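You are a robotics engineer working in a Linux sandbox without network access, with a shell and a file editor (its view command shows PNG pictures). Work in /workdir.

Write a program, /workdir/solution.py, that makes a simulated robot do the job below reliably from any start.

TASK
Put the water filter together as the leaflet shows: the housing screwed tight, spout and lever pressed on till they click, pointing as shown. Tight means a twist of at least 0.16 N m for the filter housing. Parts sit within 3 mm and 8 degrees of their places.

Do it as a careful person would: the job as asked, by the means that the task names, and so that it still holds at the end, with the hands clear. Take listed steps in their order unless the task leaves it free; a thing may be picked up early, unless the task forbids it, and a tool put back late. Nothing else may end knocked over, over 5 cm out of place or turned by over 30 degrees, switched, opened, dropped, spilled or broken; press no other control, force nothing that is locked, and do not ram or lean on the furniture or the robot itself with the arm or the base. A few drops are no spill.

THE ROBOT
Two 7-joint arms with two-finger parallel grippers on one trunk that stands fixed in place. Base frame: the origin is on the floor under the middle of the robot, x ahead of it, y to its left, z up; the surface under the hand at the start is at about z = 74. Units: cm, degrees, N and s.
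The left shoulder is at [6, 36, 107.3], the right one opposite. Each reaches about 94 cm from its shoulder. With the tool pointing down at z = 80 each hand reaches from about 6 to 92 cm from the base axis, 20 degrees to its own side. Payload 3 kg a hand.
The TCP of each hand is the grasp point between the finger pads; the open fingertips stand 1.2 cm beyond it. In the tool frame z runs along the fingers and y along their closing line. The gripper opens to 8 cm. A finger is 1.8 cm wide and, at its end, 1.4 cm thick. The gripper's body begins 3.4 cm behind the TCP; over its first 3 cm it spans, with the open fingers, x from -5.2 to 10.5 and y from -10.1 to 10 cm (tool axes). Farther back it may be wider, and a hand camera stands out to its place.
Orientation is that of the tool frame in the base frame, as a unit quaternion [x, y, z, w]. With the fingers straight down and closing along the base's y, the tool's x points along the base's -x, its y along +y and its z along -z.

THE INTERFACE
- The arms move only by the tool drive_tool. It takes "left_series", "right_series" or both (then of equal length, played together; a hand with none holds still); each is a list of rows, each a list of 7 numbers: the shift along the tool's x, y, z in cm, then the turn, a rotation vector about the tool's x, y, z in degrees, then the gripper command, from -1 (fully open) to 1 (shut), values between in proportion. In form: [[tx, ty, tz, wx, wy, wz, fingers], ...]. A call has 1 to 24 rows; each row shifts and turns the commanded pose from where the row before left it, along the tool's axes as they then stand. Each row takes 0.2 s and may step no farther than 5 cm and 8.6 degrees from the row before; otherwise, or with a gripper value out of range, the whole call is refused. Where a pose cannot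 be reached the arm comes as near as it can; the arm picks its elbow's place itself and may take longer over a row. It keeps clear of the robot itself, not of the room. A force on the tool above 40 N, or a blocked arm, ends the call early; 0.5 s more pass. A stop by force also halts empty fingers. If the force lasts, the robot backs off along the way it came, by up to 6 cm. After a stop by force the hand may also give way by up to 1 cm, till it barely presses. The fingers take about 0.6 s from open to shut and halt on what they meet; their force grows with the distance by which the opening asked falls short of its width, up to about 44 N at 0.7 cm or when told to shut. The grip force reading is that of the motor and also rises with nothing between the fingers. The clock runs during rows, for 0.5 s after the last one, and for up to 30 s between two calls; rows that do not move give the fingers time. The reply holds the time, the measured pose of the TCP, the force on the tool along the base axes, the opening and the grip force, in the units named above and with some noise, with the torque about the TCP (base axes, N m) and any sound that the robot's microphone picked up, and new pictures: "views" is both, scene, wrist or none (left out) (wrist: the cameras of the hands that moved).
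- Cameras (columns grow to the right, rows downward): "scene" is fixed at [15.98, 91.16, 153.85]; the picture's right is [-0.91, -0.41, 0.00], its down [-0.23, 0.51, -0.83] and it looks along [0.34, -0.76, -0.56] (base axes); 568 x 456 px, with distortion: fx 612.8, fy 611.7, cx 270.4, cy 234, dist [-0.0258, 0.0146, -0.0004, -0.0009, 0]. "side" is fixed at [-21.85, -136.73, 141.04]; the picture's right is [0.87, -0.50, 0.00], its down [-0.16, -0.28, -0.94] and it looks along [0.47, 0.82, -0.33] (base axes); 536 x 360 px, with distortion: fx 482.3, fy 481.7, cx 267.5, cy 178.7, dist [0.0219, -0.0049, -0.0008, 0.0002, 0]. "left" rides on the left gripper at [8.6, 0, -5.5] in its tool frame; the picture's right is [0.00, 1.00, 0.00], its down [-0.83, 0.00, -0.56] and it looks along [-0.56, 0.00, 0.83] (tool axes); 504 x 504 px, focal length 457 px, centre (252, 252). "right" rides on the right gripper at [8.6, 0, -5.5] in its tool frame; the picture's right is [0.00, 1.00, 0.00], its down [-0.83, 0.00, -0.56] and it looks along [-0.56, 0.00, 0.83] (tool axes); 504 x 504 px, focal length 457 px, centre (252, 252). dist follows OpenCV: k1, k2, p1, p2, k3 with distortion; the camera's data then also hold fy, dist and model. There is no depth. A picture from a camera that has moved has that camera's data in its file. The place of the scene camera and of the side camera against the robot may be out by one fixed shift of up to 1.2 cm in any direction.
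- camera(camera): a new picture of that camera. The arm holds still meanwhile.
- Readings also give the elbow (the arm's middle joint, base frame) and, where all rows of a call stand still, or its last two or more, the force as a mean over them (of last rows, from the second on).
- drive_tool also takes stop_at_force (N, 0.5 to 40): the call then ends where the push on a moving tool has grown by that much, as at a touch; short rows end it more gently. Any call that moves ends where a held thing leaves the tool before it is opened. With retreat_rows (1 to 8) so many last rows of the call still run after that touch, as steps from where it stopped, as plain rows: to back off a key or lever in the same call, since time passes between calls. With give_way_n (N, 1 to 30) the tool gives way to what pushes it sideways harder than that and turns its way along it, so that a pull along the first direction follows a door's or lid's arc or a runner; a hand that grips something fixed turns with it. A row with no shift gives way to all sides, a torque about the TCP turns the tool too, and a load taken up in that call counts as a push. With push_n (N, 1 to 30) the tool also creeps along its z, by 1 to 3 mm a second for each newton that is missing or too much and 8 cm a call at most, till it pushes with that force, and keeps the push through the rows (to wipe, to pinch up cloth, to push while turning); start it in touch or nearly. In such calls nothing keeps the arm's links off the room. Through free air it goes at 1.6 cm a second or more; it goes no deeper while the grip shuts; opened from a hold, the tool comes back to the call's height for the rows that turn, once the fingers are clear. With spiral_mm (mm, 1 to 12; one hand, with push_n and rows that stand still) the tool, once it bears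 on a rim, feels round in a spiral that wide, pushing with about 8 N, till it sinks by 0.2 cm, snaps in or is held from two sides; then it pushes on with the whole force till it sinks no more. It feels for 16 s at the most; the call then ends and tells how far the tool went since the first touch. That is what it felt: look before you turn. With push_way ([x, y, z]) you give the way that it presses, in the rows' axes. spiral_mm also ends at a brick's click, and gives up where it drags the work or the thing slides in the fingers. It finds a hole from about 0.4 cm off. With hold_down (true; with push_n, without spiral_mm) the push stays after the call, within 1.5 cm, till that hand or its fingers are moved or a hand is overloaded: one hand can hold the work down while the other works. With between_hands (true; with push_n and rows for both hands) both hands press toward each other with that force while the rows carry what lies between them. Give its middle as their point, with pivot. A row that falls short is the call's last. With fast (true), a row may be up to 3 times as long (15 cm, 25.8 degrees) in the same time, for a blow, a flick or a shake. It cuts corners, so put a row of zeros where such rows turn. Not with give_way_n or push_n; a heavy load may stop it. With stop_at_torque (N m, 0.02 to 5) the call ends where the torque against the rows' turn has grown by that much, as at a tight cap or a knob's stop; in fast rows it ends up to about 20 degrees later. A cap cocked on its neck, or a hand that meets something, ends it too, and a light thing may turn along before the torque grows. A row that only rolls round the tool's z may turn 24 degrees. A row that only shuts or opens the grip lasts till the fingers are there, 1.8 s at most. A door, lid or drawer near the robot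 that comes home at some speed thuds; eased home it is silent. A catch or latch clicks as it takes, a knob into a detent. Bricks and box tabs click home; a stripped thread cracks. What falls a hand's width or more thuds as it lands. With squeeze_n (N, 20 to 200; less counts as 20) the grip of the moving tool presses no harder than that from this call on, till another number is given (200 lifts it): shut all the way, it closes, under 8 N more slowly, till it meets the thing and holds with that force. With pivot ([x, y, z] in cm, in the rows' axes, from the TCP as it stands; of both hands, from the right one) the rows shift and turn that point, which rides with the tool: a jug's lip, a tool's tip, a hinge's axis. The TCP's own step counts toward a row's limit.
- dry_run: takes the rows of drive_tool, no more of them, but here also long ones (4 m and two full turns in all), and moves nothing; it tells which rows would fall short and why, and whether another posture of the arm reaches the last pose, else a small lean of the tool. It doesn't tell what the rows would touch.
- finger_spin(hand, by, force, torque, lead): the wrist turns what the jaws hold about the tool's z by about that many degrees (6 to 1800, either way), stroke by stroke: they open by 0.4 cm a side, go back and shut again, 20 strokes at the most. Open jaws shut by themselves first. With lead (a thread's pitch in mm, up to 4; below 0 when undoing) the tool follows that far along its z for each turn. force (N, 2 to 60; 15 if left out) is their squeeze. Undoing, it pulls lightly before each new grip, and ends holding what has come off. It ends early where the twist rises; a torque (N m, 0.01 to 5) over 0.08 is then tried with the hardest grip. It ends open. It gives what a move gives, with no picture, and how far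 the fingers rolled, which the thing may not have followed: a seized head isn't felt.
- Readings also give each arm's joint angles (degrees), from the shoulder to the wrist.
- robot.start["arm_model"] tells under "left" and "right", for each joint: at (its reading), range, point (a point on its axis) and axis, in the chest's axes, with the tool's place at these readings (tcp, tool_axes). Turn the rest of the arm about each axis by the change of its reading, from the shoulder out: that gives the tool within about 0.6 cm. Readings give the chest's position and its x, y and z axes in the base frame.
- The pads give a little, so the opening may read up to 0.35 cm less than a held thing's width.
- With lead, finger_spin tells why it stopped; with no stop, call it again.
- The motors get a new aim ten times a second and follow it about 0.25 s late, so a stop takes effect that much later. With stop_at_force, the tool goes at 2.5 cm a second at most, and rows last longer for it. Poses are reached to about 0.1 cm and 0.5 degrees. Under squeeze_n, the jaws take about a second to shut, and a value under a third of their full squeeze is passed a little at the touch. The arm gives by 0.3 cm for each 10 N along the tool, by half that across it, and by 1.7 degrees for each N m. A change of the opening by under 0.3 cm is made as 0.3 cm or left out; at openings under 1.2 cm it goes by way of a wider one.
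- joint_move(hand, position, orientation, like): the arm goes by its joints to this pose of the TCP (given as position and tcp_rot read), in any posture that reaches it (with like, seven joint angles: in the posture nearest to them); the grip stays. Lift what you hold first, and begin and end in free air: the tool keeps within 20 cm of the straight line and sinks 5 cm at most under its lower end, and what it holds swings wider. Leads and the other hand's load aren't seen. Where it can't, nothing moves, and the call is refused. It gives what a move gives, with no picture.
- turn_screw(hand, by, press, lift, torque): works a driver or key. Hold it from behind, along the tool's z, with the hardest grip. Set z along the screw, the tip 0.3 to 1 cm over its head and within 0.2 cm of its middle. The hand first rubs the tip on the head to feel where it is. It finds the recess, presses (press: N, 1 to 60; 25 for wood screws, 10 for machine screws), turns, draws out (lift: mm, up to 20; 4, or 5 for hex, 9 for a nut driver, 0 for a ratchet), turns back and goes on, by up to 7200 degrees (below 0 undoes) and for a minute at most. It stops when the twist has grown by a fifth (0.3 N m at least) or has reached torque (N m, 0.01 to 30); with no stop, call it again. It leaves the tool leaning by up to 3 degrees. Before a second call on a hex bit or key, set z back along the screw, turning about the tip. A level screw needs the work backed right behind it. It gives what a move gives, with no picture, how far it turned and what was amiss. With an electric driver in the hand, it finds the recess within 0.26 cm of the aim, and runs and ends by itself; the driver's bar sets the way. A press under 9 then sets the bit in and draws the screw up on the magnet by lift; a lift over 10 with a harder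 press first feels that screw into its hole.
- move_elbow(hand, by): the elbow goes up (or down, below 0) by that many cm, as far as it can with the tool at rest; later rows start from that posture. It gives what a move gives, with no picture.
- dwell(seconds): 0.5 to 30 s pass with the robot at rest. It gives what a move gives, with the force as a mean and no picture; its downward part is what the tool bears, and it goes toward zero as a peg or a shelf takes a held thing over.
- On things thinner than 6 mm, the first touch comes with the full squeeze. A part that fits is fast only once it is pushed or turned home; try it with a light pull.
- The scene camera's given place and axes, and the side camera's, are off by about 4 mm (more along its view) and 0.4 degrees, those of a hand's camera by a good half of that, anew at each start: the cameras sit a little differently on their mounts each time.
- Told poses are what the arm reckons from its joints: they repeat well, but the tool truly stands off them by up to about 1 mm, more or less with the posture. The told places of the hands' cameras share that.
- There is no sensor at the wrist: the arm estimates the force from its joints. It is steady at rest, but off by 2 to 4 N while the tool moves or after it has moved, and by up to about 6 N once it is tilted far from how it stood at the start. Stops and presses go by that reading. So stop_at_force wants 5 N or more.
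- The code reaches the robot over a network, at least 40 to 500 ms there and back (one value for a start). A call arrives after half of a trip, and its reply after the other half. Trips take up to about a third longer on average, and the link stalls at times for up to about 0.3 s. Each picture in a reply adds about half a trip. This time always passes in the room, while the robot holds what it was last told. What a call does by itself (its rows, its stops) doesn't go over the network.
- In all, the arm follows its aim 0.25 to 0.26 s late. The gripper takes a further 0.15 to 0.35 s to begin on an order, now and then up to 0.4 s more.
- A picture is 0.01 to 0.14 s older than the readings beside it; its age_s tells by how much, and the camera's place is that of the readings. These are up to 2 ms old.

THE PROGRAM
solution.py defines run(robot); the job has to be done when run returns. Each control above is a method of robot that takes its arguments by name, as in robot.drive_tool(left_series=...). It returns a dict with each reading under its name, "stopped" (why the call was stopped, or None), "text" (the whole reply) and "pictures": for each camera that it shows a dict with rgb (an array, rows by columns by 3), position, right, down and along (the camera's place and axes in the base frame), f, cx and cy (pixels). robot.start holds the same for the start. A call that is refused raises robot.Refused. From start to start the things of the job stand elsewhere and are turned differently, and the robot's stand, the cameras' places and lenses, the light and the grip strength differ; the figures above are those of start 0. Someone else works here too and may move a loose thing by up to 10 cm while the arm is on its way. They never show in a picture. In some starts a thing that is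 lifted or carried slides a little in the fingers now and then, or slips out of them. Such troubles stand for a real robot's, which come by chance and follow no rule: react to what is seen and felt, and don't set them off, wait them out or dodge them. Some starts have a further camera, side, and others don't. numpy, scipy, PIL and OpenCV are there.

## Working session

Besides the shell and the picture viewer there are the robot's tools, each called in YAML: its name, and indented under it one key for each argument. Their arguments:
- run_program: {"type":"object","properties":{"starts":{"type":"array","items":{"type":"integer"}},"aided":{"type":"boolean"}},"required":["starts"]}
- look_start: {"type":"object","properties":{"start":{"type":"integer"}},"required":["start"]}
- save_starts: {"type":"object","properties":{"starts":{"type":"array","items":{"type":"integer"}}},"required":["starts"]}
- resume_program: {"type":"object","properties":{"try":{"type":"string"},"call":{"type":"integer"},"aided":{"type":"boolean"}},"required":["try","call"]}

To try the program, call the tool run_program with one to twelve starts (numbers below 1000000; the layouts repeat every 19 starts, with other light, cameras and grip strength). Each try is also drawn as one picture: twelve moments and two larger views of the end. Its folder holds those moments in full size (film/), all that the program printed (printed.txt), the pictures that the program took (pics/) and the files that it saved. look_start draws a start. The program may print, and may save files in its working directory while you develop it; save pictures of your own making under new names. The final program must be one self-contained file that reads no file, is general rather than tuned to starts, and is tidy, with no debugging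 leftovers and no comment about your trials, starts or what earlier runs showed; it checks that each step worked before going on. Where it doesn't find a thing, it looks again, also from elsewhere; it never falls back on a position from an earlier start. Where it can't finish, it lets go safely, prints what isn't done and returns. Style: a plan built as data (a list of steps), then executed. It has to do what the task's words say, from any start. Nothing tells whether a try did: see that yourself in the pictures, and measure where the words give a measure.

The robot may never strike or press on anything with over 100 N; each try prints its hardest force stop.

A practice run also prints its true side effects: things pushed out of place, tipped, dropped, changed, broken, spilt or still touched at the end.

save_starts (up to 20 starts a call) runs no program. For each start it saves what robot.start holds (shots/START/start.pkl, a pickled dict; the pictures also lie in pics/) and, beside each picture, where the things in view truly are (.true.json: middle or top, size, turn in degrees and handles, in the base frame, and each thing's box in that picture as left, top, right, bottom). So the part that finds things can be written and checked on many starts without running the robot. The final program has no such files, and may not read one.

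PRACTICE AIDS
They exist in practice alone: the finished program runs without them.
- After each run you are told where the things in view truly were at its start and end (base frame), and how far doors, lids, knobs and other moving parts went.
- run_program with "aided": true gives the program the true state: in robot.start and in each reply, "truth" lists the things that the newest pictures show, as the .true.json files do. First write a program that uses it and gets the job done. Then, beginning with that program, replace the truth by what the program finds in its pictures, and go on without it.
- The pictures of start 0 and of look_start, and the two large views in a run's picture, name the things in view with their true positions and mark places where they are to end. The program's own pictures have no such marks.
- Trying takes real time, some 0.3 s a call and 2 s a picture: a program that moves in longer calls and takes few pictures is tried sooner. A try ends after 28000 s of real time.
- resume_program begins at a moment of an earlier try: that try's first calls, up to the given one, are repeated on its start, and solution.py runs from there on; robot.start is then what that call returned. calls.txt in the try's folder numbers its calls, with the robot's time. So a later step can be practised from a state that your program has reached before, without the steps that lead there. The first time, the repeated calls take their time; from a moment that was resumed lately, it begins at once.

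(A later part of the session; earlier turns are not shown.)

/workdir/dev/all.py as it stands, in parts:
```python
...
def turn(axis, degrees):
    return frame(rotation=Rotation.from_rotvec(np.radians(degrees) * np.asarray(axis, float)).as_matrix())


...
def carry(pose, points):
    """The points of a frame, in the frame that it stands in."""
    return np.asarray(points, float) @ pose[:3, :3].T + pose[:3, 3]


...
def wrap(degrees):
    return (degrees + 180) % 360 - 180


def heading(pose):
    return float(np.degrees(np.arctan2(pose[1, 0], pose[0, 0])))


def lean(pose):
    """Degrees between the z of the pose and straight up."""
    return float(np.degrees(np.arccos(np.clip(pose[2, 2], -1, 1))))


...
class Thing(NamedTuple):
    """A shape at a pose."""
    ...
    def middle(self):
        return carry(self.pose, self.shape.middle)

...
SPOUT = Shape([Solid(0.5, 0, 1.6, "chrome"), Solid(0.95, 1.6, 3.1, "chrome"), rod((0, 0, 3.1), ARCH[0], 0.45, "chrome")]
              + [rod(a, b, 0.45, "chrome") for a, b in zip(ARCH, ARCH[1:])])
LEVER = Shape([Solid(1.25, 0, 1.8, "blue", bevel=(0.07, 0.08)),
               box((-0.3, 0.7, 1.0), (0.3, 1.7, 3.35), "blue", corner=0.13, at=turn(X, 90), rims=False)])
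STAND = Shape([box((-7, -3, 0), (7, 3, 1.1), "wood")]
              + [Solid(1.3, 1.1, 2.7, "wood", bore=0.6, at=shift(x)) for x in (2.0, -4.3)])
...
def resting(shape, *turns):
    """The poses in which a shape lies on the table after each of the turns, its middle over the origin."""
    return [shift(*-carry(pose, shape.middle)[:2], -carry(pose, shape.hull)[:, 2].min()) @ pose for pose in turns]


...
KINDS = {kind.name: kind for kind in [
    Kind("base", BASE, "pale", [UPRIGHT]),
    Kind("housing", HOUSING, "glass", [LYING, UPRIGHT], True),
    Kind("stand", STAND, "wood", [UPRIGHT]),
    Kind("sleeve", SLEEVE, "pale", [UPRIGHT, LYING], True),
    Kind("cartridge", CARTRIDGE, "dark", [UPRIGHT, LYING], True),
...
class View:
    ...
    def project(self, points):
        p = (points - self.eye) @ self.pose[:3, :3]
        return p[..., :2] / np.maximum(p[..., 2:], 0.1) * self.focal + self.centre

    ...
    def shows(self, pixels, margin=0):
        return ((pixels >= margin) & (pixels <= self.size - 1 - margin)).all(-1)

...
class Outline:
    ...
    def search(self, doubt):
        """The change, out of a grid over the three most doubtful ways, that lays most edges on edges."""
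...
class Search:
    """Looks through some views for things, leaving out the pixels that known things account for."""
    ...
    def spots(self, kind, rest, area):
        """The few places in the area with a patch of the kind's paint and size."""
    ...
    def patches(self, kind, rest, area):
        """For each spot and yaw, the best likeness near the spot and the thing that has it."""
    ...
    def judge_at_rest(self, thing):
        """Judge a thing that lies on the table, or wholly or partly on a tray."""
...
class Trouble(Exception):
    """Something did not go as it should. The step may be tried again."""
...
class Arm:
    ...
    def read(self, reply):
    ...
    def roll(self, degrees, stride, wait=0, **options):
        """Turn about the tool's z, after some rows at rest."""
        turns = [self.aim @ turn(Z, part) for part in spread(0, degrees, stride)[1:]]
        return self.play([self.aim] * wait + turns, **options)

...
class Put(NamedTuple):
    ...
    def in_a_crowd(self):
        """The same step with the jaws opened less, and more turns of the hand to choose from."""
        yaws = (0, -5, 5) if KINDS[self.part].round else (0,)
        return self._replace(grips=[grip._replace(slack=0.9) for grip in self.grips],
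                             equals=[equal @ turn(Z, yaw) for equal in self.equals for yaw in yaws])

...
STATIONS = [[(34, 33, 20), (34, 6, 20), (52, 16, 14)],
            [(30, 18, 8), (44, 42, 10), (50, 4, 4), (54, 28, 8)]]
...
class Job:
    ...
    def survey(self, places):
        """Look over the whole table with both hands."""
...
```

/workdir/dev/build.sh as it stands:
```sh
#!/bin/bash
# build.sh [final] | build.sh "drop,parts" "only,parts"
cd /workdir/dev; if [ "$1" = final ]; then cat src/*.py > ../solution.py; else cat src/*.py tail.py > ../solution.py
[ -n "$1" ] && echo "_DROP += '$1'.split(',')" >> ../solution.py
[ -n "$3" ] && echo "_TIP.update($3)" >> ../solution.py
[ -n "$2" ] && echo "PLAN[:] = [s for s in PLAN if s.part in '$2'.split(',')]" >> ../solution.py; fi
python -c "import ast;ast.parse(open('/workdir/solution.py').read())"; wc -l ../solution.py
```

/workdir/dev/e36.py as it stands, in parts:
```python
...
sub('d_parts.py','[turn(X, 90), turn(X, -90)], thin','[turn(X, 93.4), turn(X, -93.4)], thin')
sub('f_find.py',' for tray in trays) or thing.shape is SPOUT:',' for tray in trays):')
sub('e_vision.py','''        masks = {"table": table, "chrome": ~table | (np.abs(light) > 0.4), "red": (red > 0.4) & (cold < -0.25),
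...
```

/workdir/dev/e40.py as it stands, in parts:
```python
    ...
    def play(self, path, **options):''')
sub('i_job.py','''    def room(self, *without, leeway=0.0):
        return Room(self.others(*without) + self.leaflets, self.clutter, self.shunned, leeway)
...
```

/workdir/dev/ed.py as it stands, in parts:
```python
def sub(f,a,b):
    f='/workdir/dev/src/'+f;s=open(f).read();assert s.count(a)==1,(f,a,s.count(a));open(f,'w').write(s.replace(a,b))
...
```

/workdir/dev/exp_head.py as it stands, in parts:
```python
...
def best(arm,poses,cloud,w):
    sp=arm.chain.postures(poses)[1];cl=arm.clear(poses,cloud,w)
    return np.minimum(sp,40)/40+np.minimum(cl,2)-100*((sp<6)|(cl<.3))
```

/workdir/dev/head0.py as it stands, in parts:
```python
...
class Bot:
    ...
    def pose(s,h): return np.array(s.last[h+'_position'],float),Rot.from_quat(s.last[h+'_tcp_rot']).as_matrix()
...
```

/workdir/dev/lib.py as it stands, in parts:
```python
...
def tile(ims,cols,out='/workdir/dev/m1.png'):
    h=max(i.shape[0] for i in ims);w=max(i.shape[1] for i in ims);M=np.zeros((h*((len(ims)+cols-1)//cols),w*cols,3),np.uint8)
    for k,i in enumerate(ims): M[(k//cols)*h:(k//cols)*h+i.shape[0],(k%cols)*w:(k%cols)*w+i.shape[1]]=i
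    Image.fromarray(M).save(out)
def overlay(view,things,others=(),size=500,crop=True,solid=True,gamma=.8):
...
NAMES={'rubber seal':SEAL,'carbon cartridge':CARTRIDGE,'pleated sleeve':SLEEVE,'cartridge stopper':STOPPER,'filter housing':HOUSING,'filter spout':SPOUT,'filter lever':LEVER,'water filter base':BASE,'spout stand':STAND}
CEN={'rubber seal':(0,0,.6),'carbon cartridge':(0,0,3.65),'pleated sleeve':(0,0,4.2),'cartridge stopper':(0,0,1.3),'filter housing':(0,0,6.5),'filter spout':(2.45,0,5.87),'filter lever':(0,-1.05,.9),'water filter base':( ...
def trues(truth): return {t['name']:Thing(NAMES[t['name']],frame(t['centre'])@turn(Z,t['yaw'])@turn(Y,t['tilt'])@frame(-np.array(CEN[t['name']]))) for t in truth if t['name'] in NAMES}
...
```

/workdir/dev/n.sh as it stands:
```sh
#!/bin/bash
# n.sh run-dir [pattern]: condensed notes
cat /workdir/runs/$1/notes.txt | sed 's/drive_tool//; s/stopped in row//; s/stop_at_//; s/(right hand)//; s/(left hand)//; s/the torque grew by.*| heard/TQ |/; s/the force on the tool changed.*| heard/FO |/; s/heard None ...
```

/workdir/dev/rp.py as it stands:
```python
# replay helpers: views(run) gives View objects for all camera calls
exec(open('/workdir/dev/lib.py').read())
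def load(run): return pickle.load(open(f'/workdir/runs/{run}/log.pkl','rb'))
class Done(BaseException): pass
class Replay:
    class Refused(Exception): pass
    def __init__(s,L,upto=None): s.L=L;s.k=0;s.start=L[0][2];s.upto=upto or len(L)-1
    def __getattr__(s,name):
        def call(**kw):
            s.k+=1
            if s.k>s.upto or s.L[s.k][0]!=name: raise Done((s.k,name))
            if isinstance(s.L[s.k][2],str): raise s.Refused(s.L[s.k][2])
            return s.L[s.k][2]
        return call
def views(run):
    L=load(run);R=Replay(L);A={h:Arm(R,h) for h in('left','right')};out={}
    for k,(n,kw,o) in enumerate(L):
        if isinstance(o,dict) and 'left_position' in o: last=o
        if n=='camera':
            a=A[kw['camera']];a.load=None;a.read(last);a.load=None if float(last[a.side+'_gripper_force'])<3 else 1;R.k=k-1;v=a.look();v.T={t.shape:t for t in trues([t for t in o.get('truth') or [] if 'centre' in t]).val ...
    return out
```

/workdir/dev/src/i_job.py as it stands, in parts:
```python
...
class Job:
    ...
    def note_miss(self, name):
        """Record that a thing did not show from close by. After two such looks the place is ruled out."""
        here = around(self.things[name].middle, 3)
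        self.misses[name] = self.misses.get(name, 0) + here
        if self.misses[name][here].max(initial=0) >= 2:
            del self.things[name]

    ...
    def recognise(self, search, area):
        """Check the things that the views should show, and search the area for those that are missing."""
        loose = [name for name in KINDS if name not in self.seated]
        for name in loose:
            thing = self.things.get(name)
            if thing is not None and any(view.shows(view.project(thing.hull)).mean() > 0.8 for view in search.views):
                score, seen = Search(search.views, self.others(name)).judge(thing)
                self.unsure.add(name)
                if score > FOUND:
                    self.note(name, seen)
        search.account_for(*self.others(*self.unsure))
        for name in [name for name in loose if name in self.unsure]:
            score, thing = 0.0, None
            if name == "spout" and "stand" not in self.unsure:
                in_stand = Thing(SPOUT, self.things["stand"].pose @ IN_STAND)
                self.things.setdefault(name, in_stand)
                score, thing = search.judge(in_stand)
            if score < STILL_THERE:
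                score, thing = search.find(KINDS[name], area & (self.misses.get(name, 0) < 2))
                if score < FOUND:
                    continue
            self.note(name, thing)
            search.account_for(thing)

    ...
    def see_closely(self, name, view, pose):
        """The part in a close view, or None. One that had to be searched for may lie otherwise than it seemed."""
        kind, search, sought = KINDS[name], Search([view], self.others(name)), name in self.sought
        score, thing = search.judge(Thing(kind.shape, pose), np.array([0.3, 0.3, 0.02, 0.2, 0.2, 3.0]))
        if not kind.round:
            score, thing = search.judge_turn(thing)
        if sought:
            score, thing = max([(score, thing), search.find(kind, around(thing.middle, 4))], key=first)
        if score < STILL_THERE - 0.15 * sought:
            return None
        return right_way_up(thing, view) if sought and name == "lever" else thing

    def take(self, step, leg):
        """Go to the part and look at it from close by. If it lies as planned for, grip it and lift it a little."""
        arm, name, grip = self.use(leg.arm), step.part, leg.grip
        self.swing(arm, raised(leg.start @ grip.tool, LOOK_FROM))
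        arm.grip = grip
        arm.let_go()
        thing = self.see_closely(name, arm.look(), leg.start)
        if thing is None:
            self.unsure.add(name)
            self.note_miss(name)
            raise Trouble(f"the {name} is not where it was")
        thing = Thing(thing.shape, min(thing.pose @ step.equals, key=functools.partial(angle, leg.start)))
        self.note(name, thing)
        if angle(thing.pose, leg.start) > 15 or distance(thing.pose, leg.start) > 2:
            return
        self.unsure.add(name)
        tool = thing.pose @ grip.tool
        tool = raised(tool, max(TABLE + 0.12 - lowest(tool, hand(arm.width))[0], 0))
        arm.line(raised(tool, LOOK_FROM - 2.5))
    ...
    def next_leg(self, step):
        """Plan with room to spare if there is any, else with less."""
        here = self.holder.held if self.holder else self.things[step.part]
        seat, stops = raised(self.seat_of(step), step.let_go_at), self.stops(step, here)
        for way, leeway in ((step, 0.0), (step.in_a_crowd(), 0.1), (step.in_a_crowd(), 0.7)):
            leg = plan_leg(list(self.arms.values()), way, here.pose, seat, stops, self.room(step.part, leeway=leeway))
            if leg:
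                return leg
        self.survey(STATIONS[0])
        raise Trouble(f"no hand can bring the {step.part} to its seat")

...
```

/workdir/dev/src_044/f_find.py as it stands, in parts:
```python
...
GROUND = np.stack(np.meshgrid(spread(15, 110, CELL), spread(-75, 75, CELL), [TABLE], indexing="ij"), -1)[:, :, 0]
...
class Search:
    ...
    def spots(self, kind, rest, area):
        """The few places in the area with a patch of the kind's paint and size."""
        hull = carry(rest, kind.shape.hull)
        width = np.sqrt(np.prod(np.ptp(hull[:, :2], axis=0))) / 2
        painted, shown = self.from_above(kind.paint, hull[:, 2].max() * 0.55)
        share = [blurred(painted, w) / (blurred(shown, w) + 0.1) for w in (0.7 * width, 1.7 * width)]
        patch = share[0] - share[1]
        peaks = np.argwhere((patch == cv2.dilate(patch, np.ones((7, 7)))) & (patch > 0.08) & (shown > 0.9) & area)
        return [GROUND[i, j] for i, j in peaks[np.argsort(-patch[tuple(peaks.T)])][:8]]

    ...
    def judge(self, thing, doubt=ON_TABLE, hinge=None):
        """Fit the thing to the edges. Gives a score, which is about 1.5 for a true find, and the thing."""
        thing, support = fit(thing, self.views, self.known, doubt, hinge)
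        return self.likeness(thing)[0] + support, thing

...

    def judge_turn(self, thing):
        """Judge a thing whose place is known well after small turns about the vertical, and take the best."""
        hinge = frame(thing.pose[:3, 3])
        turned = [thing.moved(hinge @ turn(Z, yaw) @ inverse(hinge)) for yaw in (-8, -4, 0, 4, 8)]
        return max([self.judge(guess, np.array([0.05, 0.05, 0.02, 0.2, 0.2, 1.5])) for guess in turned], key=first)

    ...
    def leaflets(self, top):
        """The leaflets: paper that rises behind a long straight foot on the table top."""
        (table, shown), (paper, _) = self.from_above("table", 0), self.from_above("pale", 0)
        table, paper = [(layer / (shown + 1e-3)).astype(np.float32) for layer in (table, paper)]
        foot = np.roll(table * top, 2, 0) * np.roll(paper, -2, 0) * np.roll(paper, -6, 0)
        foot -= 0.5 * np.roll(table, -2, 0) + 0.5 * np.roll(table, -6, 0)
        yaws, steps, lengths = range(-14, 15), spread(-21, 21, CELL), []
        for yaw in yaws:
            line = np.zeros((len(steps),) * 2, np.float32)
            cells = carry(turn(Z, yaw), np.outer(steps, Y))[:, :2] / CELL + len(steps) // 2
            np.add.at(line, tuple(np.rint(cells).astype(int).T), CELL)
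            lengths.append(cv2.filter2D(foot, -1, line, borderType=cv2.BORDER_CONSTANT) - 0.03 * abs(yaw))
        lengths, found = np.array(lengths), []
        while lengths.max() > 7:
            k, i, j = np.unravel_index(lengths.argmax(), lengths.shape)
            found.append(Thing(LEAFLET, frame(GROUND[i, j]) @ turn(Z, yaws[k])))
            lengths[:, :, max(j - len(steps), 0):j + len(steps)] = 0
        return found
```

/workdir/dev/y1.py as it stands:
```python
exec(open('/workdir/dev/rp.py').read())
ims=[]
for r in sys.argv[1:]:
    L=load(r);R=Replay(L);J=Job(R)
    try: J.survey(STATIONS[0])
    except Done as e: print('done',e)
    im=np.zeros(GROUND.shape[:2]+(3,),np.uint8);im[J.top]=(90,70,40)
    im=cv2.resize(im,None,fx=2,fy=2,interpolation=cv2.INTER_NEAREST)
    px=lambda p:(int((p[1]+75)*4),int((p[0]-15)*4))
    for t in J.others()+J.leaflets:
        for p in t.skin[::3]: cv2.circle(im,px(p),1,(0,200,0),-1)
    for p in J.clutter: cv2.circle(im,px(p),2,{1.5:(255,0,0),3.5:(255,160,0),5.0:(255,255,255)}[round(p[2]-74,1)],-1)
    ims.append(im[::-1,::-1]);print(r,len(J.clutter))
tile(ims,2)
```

View /workdir/dev/m1.png

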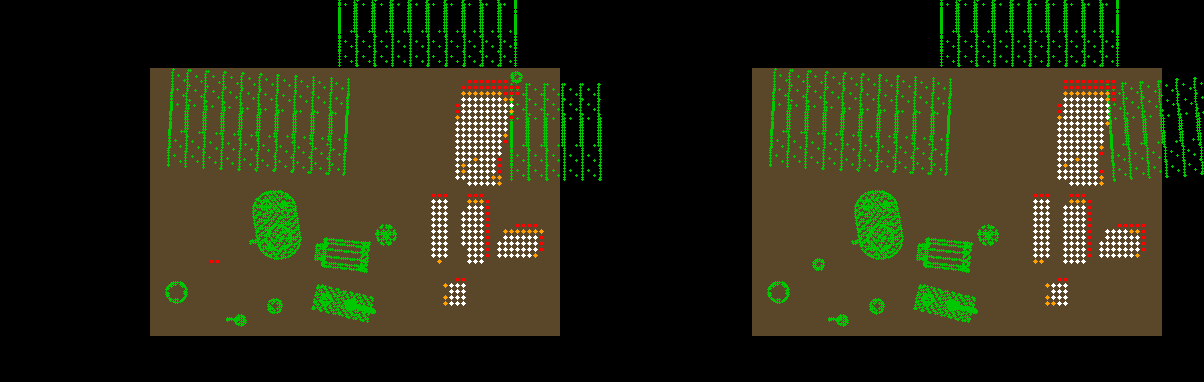

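```bash
cd /workdir/dev && cat > y2.py <<'E'
exec(open('/workdir/dev/rp.py').read())
L=load(sys.argv[1]);R=Replay(L);J=Job(R)
f=Search.find
def find(s,kind,area):
    if kind.name=='seal':
        for number, rest in enumerate(resting(kind.shape, *kind.tips)):
            print('spots',np.array(s.spots(kind,rest,area))[:,:2].tolist())
            for l,g in sorted(s.patches(kind,rest,area),key=first)[::-1][:6]:
                sc,t=s.judge_at_rest(g);print(number,round(l,2),round(sc,2),t.middle)
        global VV;VV=s.views
    return f(s,kind,area)
Search.find=find
J.survey(STATIONS[0])
tile([v.rgb[::-1,::-1] for v in VV],3)
E
python y2.py 049_start123
```

```text
spots [[91.0, -53.5], [44.5, 21.5], [48.0, -52.5], [75.0, -49.5], [84.0, -46.5], [47.5, -60.5]]
0 0.88 1.54 [ 91.272 -53.585  74.599]
0 0.71 1.52 [44.441 21.353 74.6  ]
0 0.56 0.9 [ 47.827 -52.632  74.6  ]
0 0.37 0.98 [ 75.021 -49.089  74.598]
0 0.21 0.21 [ 47.804 -62.02   74.6  ]
0 0.14 0.61 [ 83.678 -47.453  74.598]
spots [[90.0, -53.0], [74.5, -49.0], [48.0, -52.0], [44.5, 21.5], [50.5, -52.0], [50.5, -61.0], [83.0, -46.5], [53.5, -57.5]]
1 0.92 1.28 [ 90.396 -53.409  75.239]
1 0.92 1.28 [ 90.396 -53.409  75.239]
1 0.9 1.27 [ 90.4   -53.411  75.239]
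1 0.9 1.27 [ 90.4   -53.411  75.239]
1 0.9 1.23 [ 90.417 -53.375  75.239]
1 0.9 1.23 [ 90.417 -53.375  75.239]
```

View /workdir/dev/m1.png

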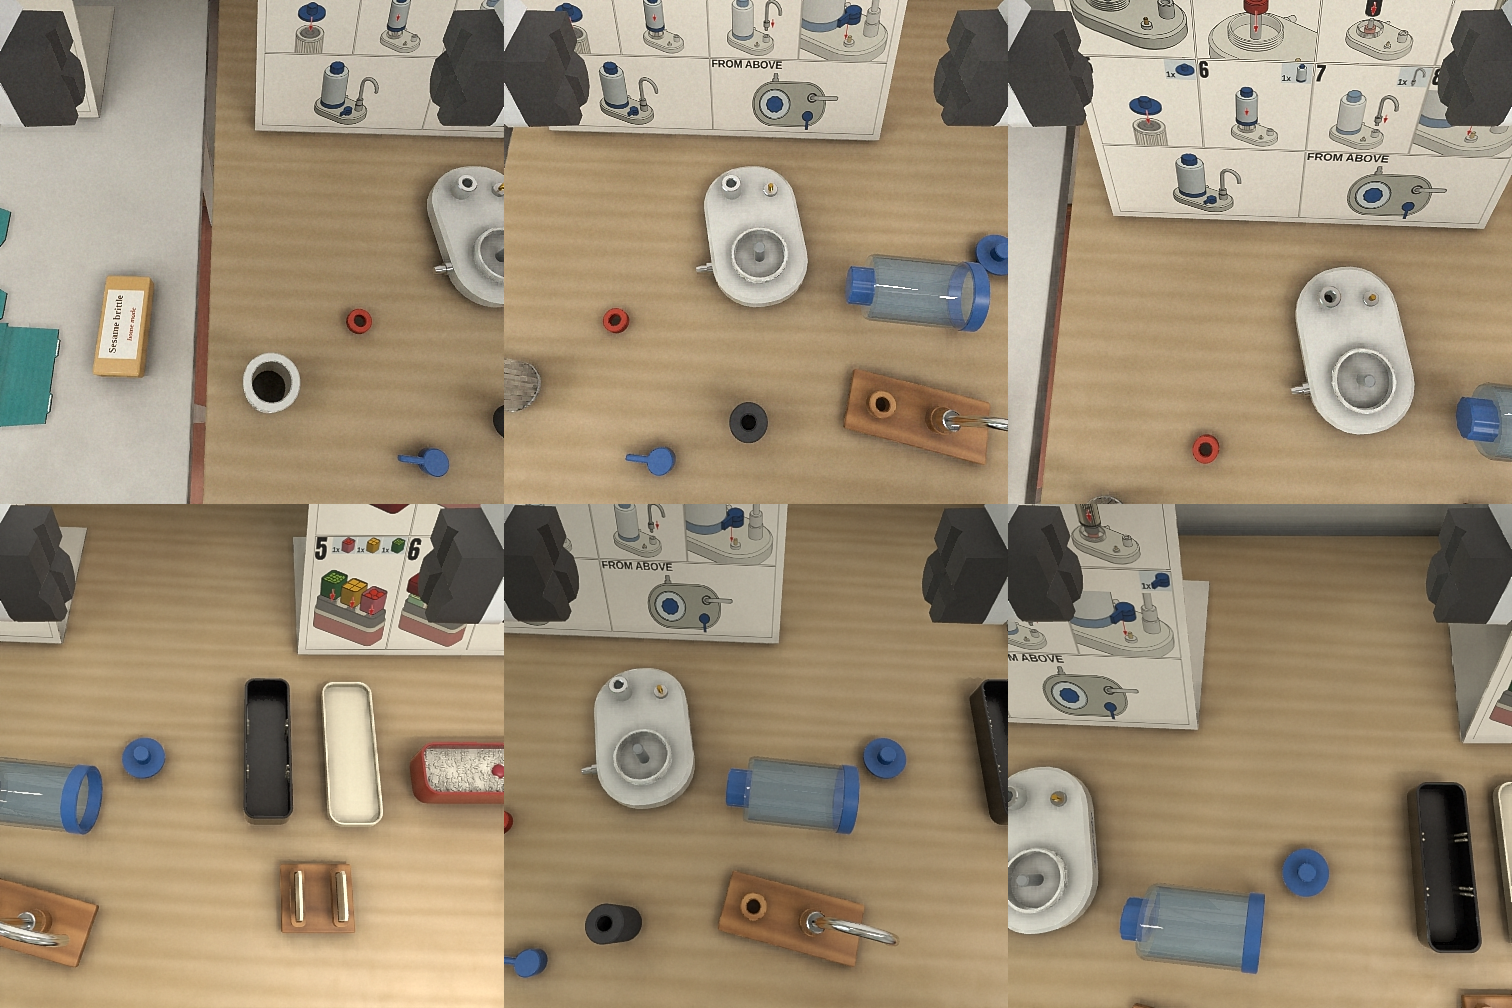

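```bash
cd /workdir/dev && cat > e41.py <<'E'
from ed import *
sub('f_find.py','''        """The few places in the area with a patch of the kind's paint and size."""
''','''        """The few places in the area, and well inside a picture, with a patch of the kind's paint and size."""
        area = area & np.any([view.shows(view.project(GROUND), 15) for view in self.views], axis=0)
''')
sub('f_find.py','''        """The leaflets: paper that rises behind a long straight foot on the table top."""
''','''        """The leaflets: paper that rises behind a long straight foot. The table's far edge counts less as one."""
''')
sub('f_find.py','''        foot -= 0.5 * np.roll(table, -2, 0)''','''        foot *= np.where(np.roll(top, -10, 0), 1.0, 0.4)
        foot -= 0.5 * np.roll(table, -2, 0)''')
sub('i_job.py','''        self.survey(STATIONS[0])
        raise Trouble(f"no hand can bring''','''        if not self.holder:
            self.note_miss(step.part)
        self.survey(STATIONS[0])
        raise Trouble(f"no hand can bring''')
sub('i_job.py','''        """Record that a thing did not show from close by. After two such looks the place is ruled out."""
''','''        """Doubt that a thing is where it seemed to be. The second time, that place is ruled out."""
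        self.unsure.add(name)
''')
sub('i_job.py','''            self.unsure.add(name)
            self.note_miss(name)
''','''            self.note_miss(name)
''')
E
python e41.py && cat > y3.py <<'E'
exec(open('/workdir/dev/rp.py').read())
k0,n=int(sys.argv[1]),int(sys.argv[2])
runs=[os.path.basename(os.path.dirname(f)) for f in sorted(glob.glob('/workdir/runs/0[3-9]*/log.pkl'))];seen={}
for r in runs: seen[r.split('_')[1]]=r
runs=sorted(seen.values())+['045_start123']
for r in runs[k0::n]:
    L=load(r);R=Replay(L);J=Job(R);t0=time.time()
    try: J.survey(STATIONS[0])
    except Done as e: print(r,'done',e);continue
    T={}
    for _,_,o in L[:R.k+1]:
        if isinstance(o,dict): T.update({(t['name'],round(t['centre'][1]/20) if t['name']=='leaflet' else 0):t for t in o.get('truth') or [] if 'centre' in t})
    tt={t.shape:t for t in trues(list(T.values())).values()}
    bad=[(n,J.things[n].middle.round(0).tolist() if n in J.things else None) for n,k in KINDS.items() if n not in J.things or (k.shape in tt and np.linalg.norm(carry(J.things[n].pose,CEN[next(a for a,b in NAMES.items() if b is k.shape)])-carry(tt[k.shape].pose,CEN[next(a for a,b in NAMES.items() if b is k.shape)]))>1)]
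    print(r,'L',[(*carry(l.pose,(9.6,0,0))[:2].round().astype(int).tolist(),round(heading(l.pose))) for l in J.leaflets],'T',[(round(t['centre'][0]),round(t['centre'][1])) for k,t in T.items() if k[0]=='leaflet'],len(J.clutter),'BAD' if bad else '',bad or '',flush=True)
E
(timeout 570 python y3.py 0 2 > p1a.txt &  timeout 570 python y3.py 1 2 > p1b.txt; wait); sort p1a.txt p1b.txt
```

```text
032_start62 L [(77, -10, -6), (80, -66, -1)] T [(77, -9)] 321  
032_start68 L [(76, 3, 3), (75, -70, 0)] T [(76, 2)] 322  
032_start69 L [(82, -6, 6), (80, -65, 0)] T [(82, -7)] 322  
032_start71 L [(76, -5, 6), (75, -75, -1)] T [(76, -5)] 289  
032_start73 L [(88, 10, -2), (85, -60, -1)] T [] 354  
032_start76 L [(89, -6, -9), (83, -71, -9)] T [(89, -6)] 288  
033_start79 L [(83, 7, -2), (80, -55, 0)] T [(83, 7)] 403  
033_start80 L [(91, -15, 2), (88, -72, -10)] T [] 288  
033_start81 L [(77, -10, -6), (80, -66, -1)] T [(77, -9)] 313  
033_start83 L [(80, -8, 0)] T [(81, -8)] 316  
034_start84 L [(82, 9, 4), (80, -55, 0)] T [(82, 9)] 407  
034_start85 L [(78, 11, -3), (75, -61, -1)] T [(78, 12)] 431  
034_start86 L [(85, -6, -2), (85, -65, -1)] T [(85, -6)] 329  
034_start87 L [(76, 3, 1), (75, -70, -1)] T [(76, 2)] 322  
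035_start88 L [(82, -7, 5), (80, -65, -1)] T [(82, -7)] 315 BAD [('lever', [43.0, 5.0, 75.0])]
035_start89 L [(83, 3, 1), (80, -60, -1)] T [(82, 3)] 337  
035_start91 L [(89, 5, -9), (85, -60, 0)] T [(89, 5)] 346  
036_start92 L [(88, 10, -2), (85, -60, 0)] T [] 353  
036_start93 L [(80, -5, 2)] T [(80, -5)] 375  
036_start94 L [(84, 8, -2), (80, -66, 0)] T [(84, 8)] 303  
036_start96 L [(77, -8, 2), (75, -66, 0), (104, 34, 2)] T [(77, -8)] 304  
036_start97 L [(89, -1, 1), (90, -65, -1)] T [] 337  
037_start100 L [(77, -10, -6), (80, -66, 0)] T [(77, -9)] 323  
037_start101 L [(92, 3, -1), (90, -65, -1)] T [(92, 3)] 334  
037_start103 L [(82, 9, 4), (80, -55, 0)] T [(82, 9)] 436  
038_start104 L [(77, 11, -1), (75, -60, 0)] T [(78, 12)] 424  
038_start105 L [(85, -6, -3), (85, -65, 0)] T [] 342  
039_start106 L [(76, 3, 4), (75, -70, 0)] T [(76, 2)] 314  
039_start107 L [(82, -7, 7), (80, -66, 0)] T [(82, -7)] 318  
040_start108 L [(82, 3, 0), (80, -60, 0)] T [(82, 3)] 341  
040_start109 L [(76, -5, 6), (75, -75, 0)] T [(76, -5)] 283  
041_start110 L [(89, 5, -10), (85, -60, 0)] T [(89, 5)] 377  
041_start111 L [(88, 10, -2), (85, -61, -1)] T [] 343  
041_start112 L [(80, -4, 0)] T [(80, -4)] 350  
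042_start113 L [(84, 7, -3), (80, -66, 0)] T [(84, 8)] 319  
042_start115 L [(77, -8, 1), (75, -66, 0), (103, 34, 2)] T [(77, -8)] 294  
042_start116 L [(90, 0, 1), (90, -65, 0)] T [] 325  
042_start117 L [(83, 7, -3), (80, -55, -1)] T [(83, 7)] 407  
042_start118 L [(91, -15, 0), (88, -71, -10)] T [(90, -15)] 278  
043_start102 L [(81, -8, 0)] T [] 339  
043_start114 L [(89, -6, -6), (82, -71, -10)] T [] 300  
043_start82 L [(92, 3, -2), (90, -66, 0)] T [(92, 3)] 328  
043_start90 L [(76, -5, 6)] T [(76, -5)] 403  
043_start95 L [(88, -7, -9)] T [] 429  
049_start119 L [(77, -9, -5), (80, -65, 0)] T [(77, -9)] 327  
```

```bash
cd /workdir/dev && sed -i "s/^runs=sorted(seen.values())+\['045_start123'\]/runs=sys.argv[3:] or sorted(seen.values())/" y3.py && (python y3.py 0 1 045_start123 049_start123 045_start128 > p1a.txt & python y1.py 033_start83 036_start93 043_start90 043_start95 036_start96 049_start123; wait); cat p1a.txt; ./n.sh 035_start88 'lever' 140 | head -3
```

```text
033_start83 316
036_start93 375
043_start90 403
043_start95 429
036_start96 304
049_start123 423
045_start123 L [(78, 11, -3), (75, -60, 0)] T [(78, 12)] 432  
049_start123 L [(78, 11, -3), (75, -60, 0)] T [(78, 12)] 423  
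045_start128 L [(75, -5, 7)] T [(76, -5)] 337  
 16   22.1   note lever [42.18  4.42 74.9 ] h-42.7 l0.0 ERR [ 0.08 -1.58 -0.  ] Y -125.0 tilt 0 sup 0.64 score 1.36
 29   67.3   note lever [42.1   4.46 74.9 ] h-43.8 l0.0 ERR [ 0.   -1.54 -0.  ] Y -125.0 tilt 0 sup 0.71 score 1.44
 43   90.1   note lever [42.17  4.42 74.9 ] h-43.3 l0.0 ERR [ 0.07 -1.58 -0.  ] Y -125.0 tilt 0 sup 0.59 score 1.29
```

View /workdir/dev/m1.png

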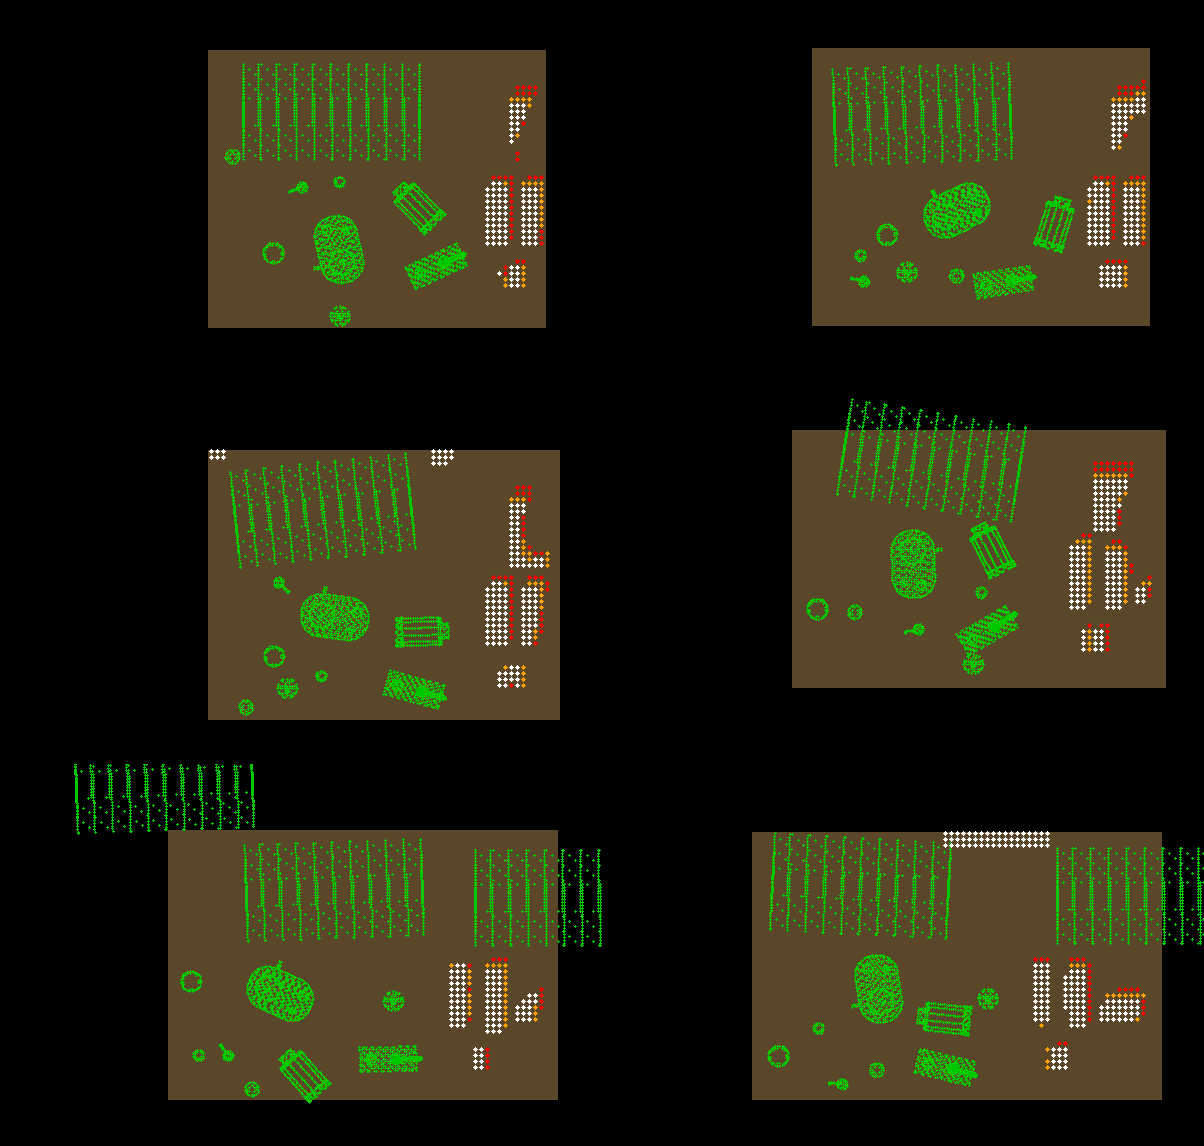

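```bash
cd /workdir/dev && ./n.sh 035_start88 'note lever|TROUBLE|TAKE lever|MOVED' 150 | head -24; ./n.sh 039_start107 'note lever' 150 | head -2; cat > y4.py <<'E'
exec(open('/workdir/dev/rp.py').read())
V=views('035_start88');ims=[]
for k,v in list(V.items())[:6]:
    t=v.T.get(LEVER)
    if t is not None and v.shows(v.project(t.middle)): ims.append(overlay(v,[t],size=300));print(k,t.middle,heading(t.pose))
tile(ims,4)
E
python y4.py
```

```text
 16   22.1   note lever [42.18  4.42 74.9 ] h-42.7 l0.0 ERR [ 0.08 -1.58 -0.  ] Y -125.0 tilt 0 sup 0.64 score 1.36
 21   55.9 TROUBLE in take the seal is not where it was
 29   67.3   note lever [42.1   4.46 74.9 ] h-43.8 l0.0 ERR [ 0.   -1.54 -0.  ] Y -125.0 tilt 0 sup 0.71 score 1.44
 43   90.1   note lever [42.17  4.42 74.9 ] h-43.3 l0.0 ERR [ 0.07 -1.58 -0.  ] Y -125.0 tilt 0 sup 0.59 score 1.29
 47  102.4 TROUBLE in take the seal is not where it was
 54  111.4   note lever [42.12  4.43 74.9 ] h-44.1 l0.0 ERR [ 0.02 -1.57 -0.  ] Y -125.0 tilt 0 sup 0.71 score 1.45
 68  134.1   note lever [42.19  4.4  74.9 ] h-42.4 l0.0 ERR [ 0.09 -1.6  -0.  ] Y -125.0 tilt 0 sup 0.60 score 1.33
 73  147.9 TROUBLE in take the seal is not where it was
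 81  159.4   note lever [42.08  4.44 74.9 ] h-44.8 l0.0 ERR [-0.02 -1.56 -0.  ] Y -125.0 tilt 0 sup 0.69 score 1.46
 95  181.6   note lever [42.15  4.43 74.9 ] h-45.3 l0.0 ERR [ 0.05 -1.57 -0.  ] Y -125.0 tilt 0 sup 0.60 score 1.32
100  195.8 TROUBLE in take the seal is not where it was
108  207.7   note lever [42.06  4.5  74.89] h-47.7 l0.0 ERR [-0.04 -1.5  -0.01] Y -125.0 tilt 0 sup 0.72 score 1.42
122  228.5   note lever [42.13  4.46 74.9 ] h-46.9 l0.0 ERR [ 0.03 -1.54 -0.  ] Y -125.0 tilt 0 sup 0.59 score 1.31
127  242.6 TROUBLE in take the seal is not where it was
135  254.9   note lever [42.03  4.53 74.89] h-49.5 l0.0 ERR [-0.07 -1.47 -0.01] Y -125.0 tilt 0 sup 0.72 score 1.52
149  275.2   note lever [42.09  4.52 74.89] h-50.0 l0.0 ERR [-0.01 -1.48 -0.01] Y -125.0 tilt 0 sup 0.60 score 1.33
218  395.3   MOVED cartridge stopper [0.3 0.1 0. ] to [39.8, 4.0, 75.4] tilt 9 dyaw 0.0 hand 1
319  605.3 TROUBLE in seat a part slipped out of the left hand
326  620.2   note lever [42.61  4.23 74.89] h-50.5 l0.0 ERR [-0.09 -1.47 -0.01] Y -122.0 tilt 0 sup 0.65 score 1.20
328  639.0 TROUBLE in take the left arm fell short: it found no way there; nothing moved
329  639.0 TROUBLE in take the left arm fell short: it found no way there; nothing moved
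330  639.0 TROUBLE in take the left arm fell short: it found no way there; nothing moved
331  639.0 TROUBLE in take the left arm fell short: it found no way there; nothing moved
332  639.0 TROUBLE in take the left arm fell short: it found no way there; nothing moved
 15   16.9   note lever [42.21  5.85 74.9 ] h-123.9 l0.0 ERR [ 0.11 -0.15 -0.  ] Y -125.0 tilt 0 sup 0.56 score 1.29
 41   62.3   note lever [42.13  5.95 74.9 ] h-124.7 l0.0 ERR [ 0.03 -0.05 -0.  ] Y -125.0 tilt 0 sup 0.80 score 1.58
7 [42.731  5.493 74.933] -125.00000000000001
9 [42.731  5.493 74.933] -125.00000000000001
14 [42.731  5.493 74.933] -125.00000000000001
16 [42.731  5.493 74.933] -125.00000000000001
```

View /workdir/dev/m1.png

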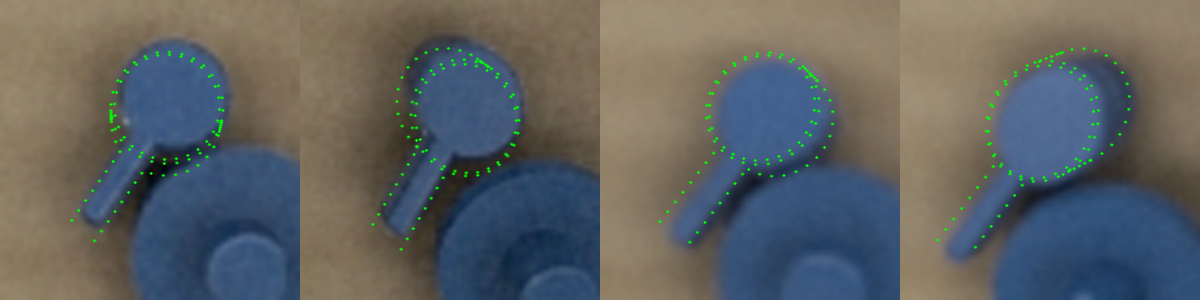

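```bash
cd /workdir/dev && cat > e42.py <<'E'
from ed import *
sub('f_find.py','''    def judge_turn(self, thing):
        """Judge a thing whose place is known well after small turns about the vertical, and take the best."""
''','''    def judge_turn(self, thing, yaws=range(-8, 9, 4)):
        """Judge a thing whose place is known well after each of some turns about the vertical, and take the best."""
''')
sub('f_find.py','''for yaw in (-8, -4, 0, 4, 8)]''','''for yaw in yaws]''')
E
python e42.py; cat > y5.py <<'E'
exec(open('/workdir/dev/rp.py').read())
import re
runs=[os.path.basename(os.path.dirname(f)) for f in sorted(glob.glob('/workdir/runs/04*/log.pkl')+glob.glob('/workdir/runs/03[6-9]*/log.pkl'))]
for r in runs[int(sys.argv[1])::2]:
    N=open(f'/workdir/runs/{r}/notes.txt').read().split('\n')
    ks=[i for i,l in enumerate(N) if 'TAKE lever' in l]
    if not ks: continue
    l=next((l for l in N[ks[0]:] if 'note lever' in l),None)
    if not l: continue
    k=int(l.split()[0]);V=views(r);v=V.get(k)
    if v is None or LEVER not in v.T or lean(v.T[LEVER].pose)>10: continue
    S=Search([v],[t for s,t in v.T.items() if s not in(LEVER,SPOUT,STAND)]);D=np.array([0.3, 0.3, 0.02, 0.2, 0.2, 3.0]);out=[]
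    for off in (0,25,80,180):
        s,t=S.judge(Thing(LEVER,v.T[LEVER].pose@turn(Z,off)),D);s,t=S.judge_turn(t);t0=time.time()
        s2,t2=S.judge_turn(t,range(16,345,8))
        out.append(f"{s:.2f}/{s2:.2f} ({wrap(heading(t.pose)-heading(v.T[LEVER].pose)):.0f},{wrap(heading(t2.pose)-heading(v.T[LEVER].pose)):.0f})")
    print(r,k,*out,round(time.time()-t0,1),flush=True)
E
(timeout 400 python y5.py 0 > p1a.txt &  timeout 400 python y5.py 1 > p1b.txt; wait); sort p1a.txt p1b.txt
```

```text
038_start105 155 1.41/1.16 (-0,16) 1.17/1.38 (14,-1) 1.08/1.41 (72,-0) 1.15/1.32 (-172,-2) 1.7
039_start106 108 1.36/1.17 (1,17) 1.16/1.37 (17,1) 1.12/1.38 (75,1) 1.10/1.38 (-176,1) 1.8
039_start107 113 1.47/1.20 (0,-168) 1.16/1.47 (17,0) 1.12/1.46 (71,-0) 1.17/1.47 (176,-0) 1.5
040_start108 85 1.44/1.30 (2,82) 1.29/1.44 (16,-0) 1.30/1.44 (84,2) 1.11/1.44 (172,2) 1.5
041_start110 19 1.40/1.19 (0,-48) 1.15/1.41 (18,0) 1.08/1.40 (88,0) 1.10/1.42 (171,0) 1.2
041_start111 19 1.41/1.28 (-1,71) 1.26/1.43 (17,1) 1.27/1.41 (75,2) 1.05/1.42 (176,1) 1.5
041_start112 21 1.36/1.12 (-0,144) 1.11/1.35 (15,-0) 1.05/1.35 (85,-1) 1.08/1.36 (176,-0) 1.7
042_start113 203 1.26/1.05 (-1,15) 1.06/1.27 (14,-1) 1.01/1.27 (79,-1) 1.01/1.22 (179,-4) 1.3
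042_start114 247 1.35/1.09 (-0,-112) 1.07/1.36 (17,-0) 1.06/1.27 (77,4) 1.05/1.25 (179,2) 1.9
042_start115 204 1.34/1.10 (-0,-17) 1.10/1.33 (17,-0) 1.05/1.35 (71,-0) 1.07/1.34 (175,-1) 2.0
042_start116 196 1.37/1.17 (-0,-16) 1.16/1.33 (25,2) 1.12/1.37 (72,-0) 1.12/1.37 (-176,-0) 1.1
042_start117 209 1.32/1.10 (-0,-160) 1.07/1.26 (18,2) 1.04/1.32 (73,-0) 1.08/1.32 (-170,-0) 1.4
042_start118 203 1.30/1.14 (0,-168) 1.12/1.27 (21,-3) 1.06/1.29 (72,0) 1.09/1.31 (177,1) 1.2
045_start119 226 1.34/1.13 (-1,23) 1.13/1.28 (29,5) 1.12/1.31 (75,2) 1.11/1.34 (175,-1) 1.3
045_start122 292 1.31/1.06 (0,-16) 1.02/1.30 (30,-0) 1.01/1.31 (71,-0) 1.04/1.31 (-176,-0) 1.8
045_start123 299 1.37/1.16 (-0,-17) 1.15/1.36 (31,-0) 1.10/1.31 (76,3) 1.12/1.37 (176,-0) 1.7
045_start128 221 1.39/1.14 (0,144) 1.19/1.39 (14,-0) 1.09/1.39 (88,0) 1.10/1.31 (171,1) 1.8
049_start119 278 1.33/1.12 (-1,15) 1.12/1.36 (16,-1) 1.08/1.30 (75,2) 1.10/1.28 (-172,-4) 1.1
049_start122 207 1.33/1.09 (0,-16) 1.11/1.32 (14,-0) 1.02/1.32 (69,-0) 1.04/1.32 (-178,-0) 1.2
049_start78 211 1.31/1.10 (-0,-16) 1.08/1.32 (30,-1) 1.06/1.30 (73,-0) 1.08/1.30 (176,-0) 1.0
```

```bash
cd /workdir/dev && cat > e43.py <<'E'
from ed import *
sub('i_job.py','''        if not kind.round:
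            score, thing = search.judge_turn(thing)
        if sought:''','''        if name == "lever":
            score, thing = search.judge_turn(thing, range(0, 360, 8))
        if not kind.round:
            score, thing = search.judge_turn(thing)
        if sought:''')
E
python e43.py && ./build.sh
```

```text
2028 ../solution.py
```

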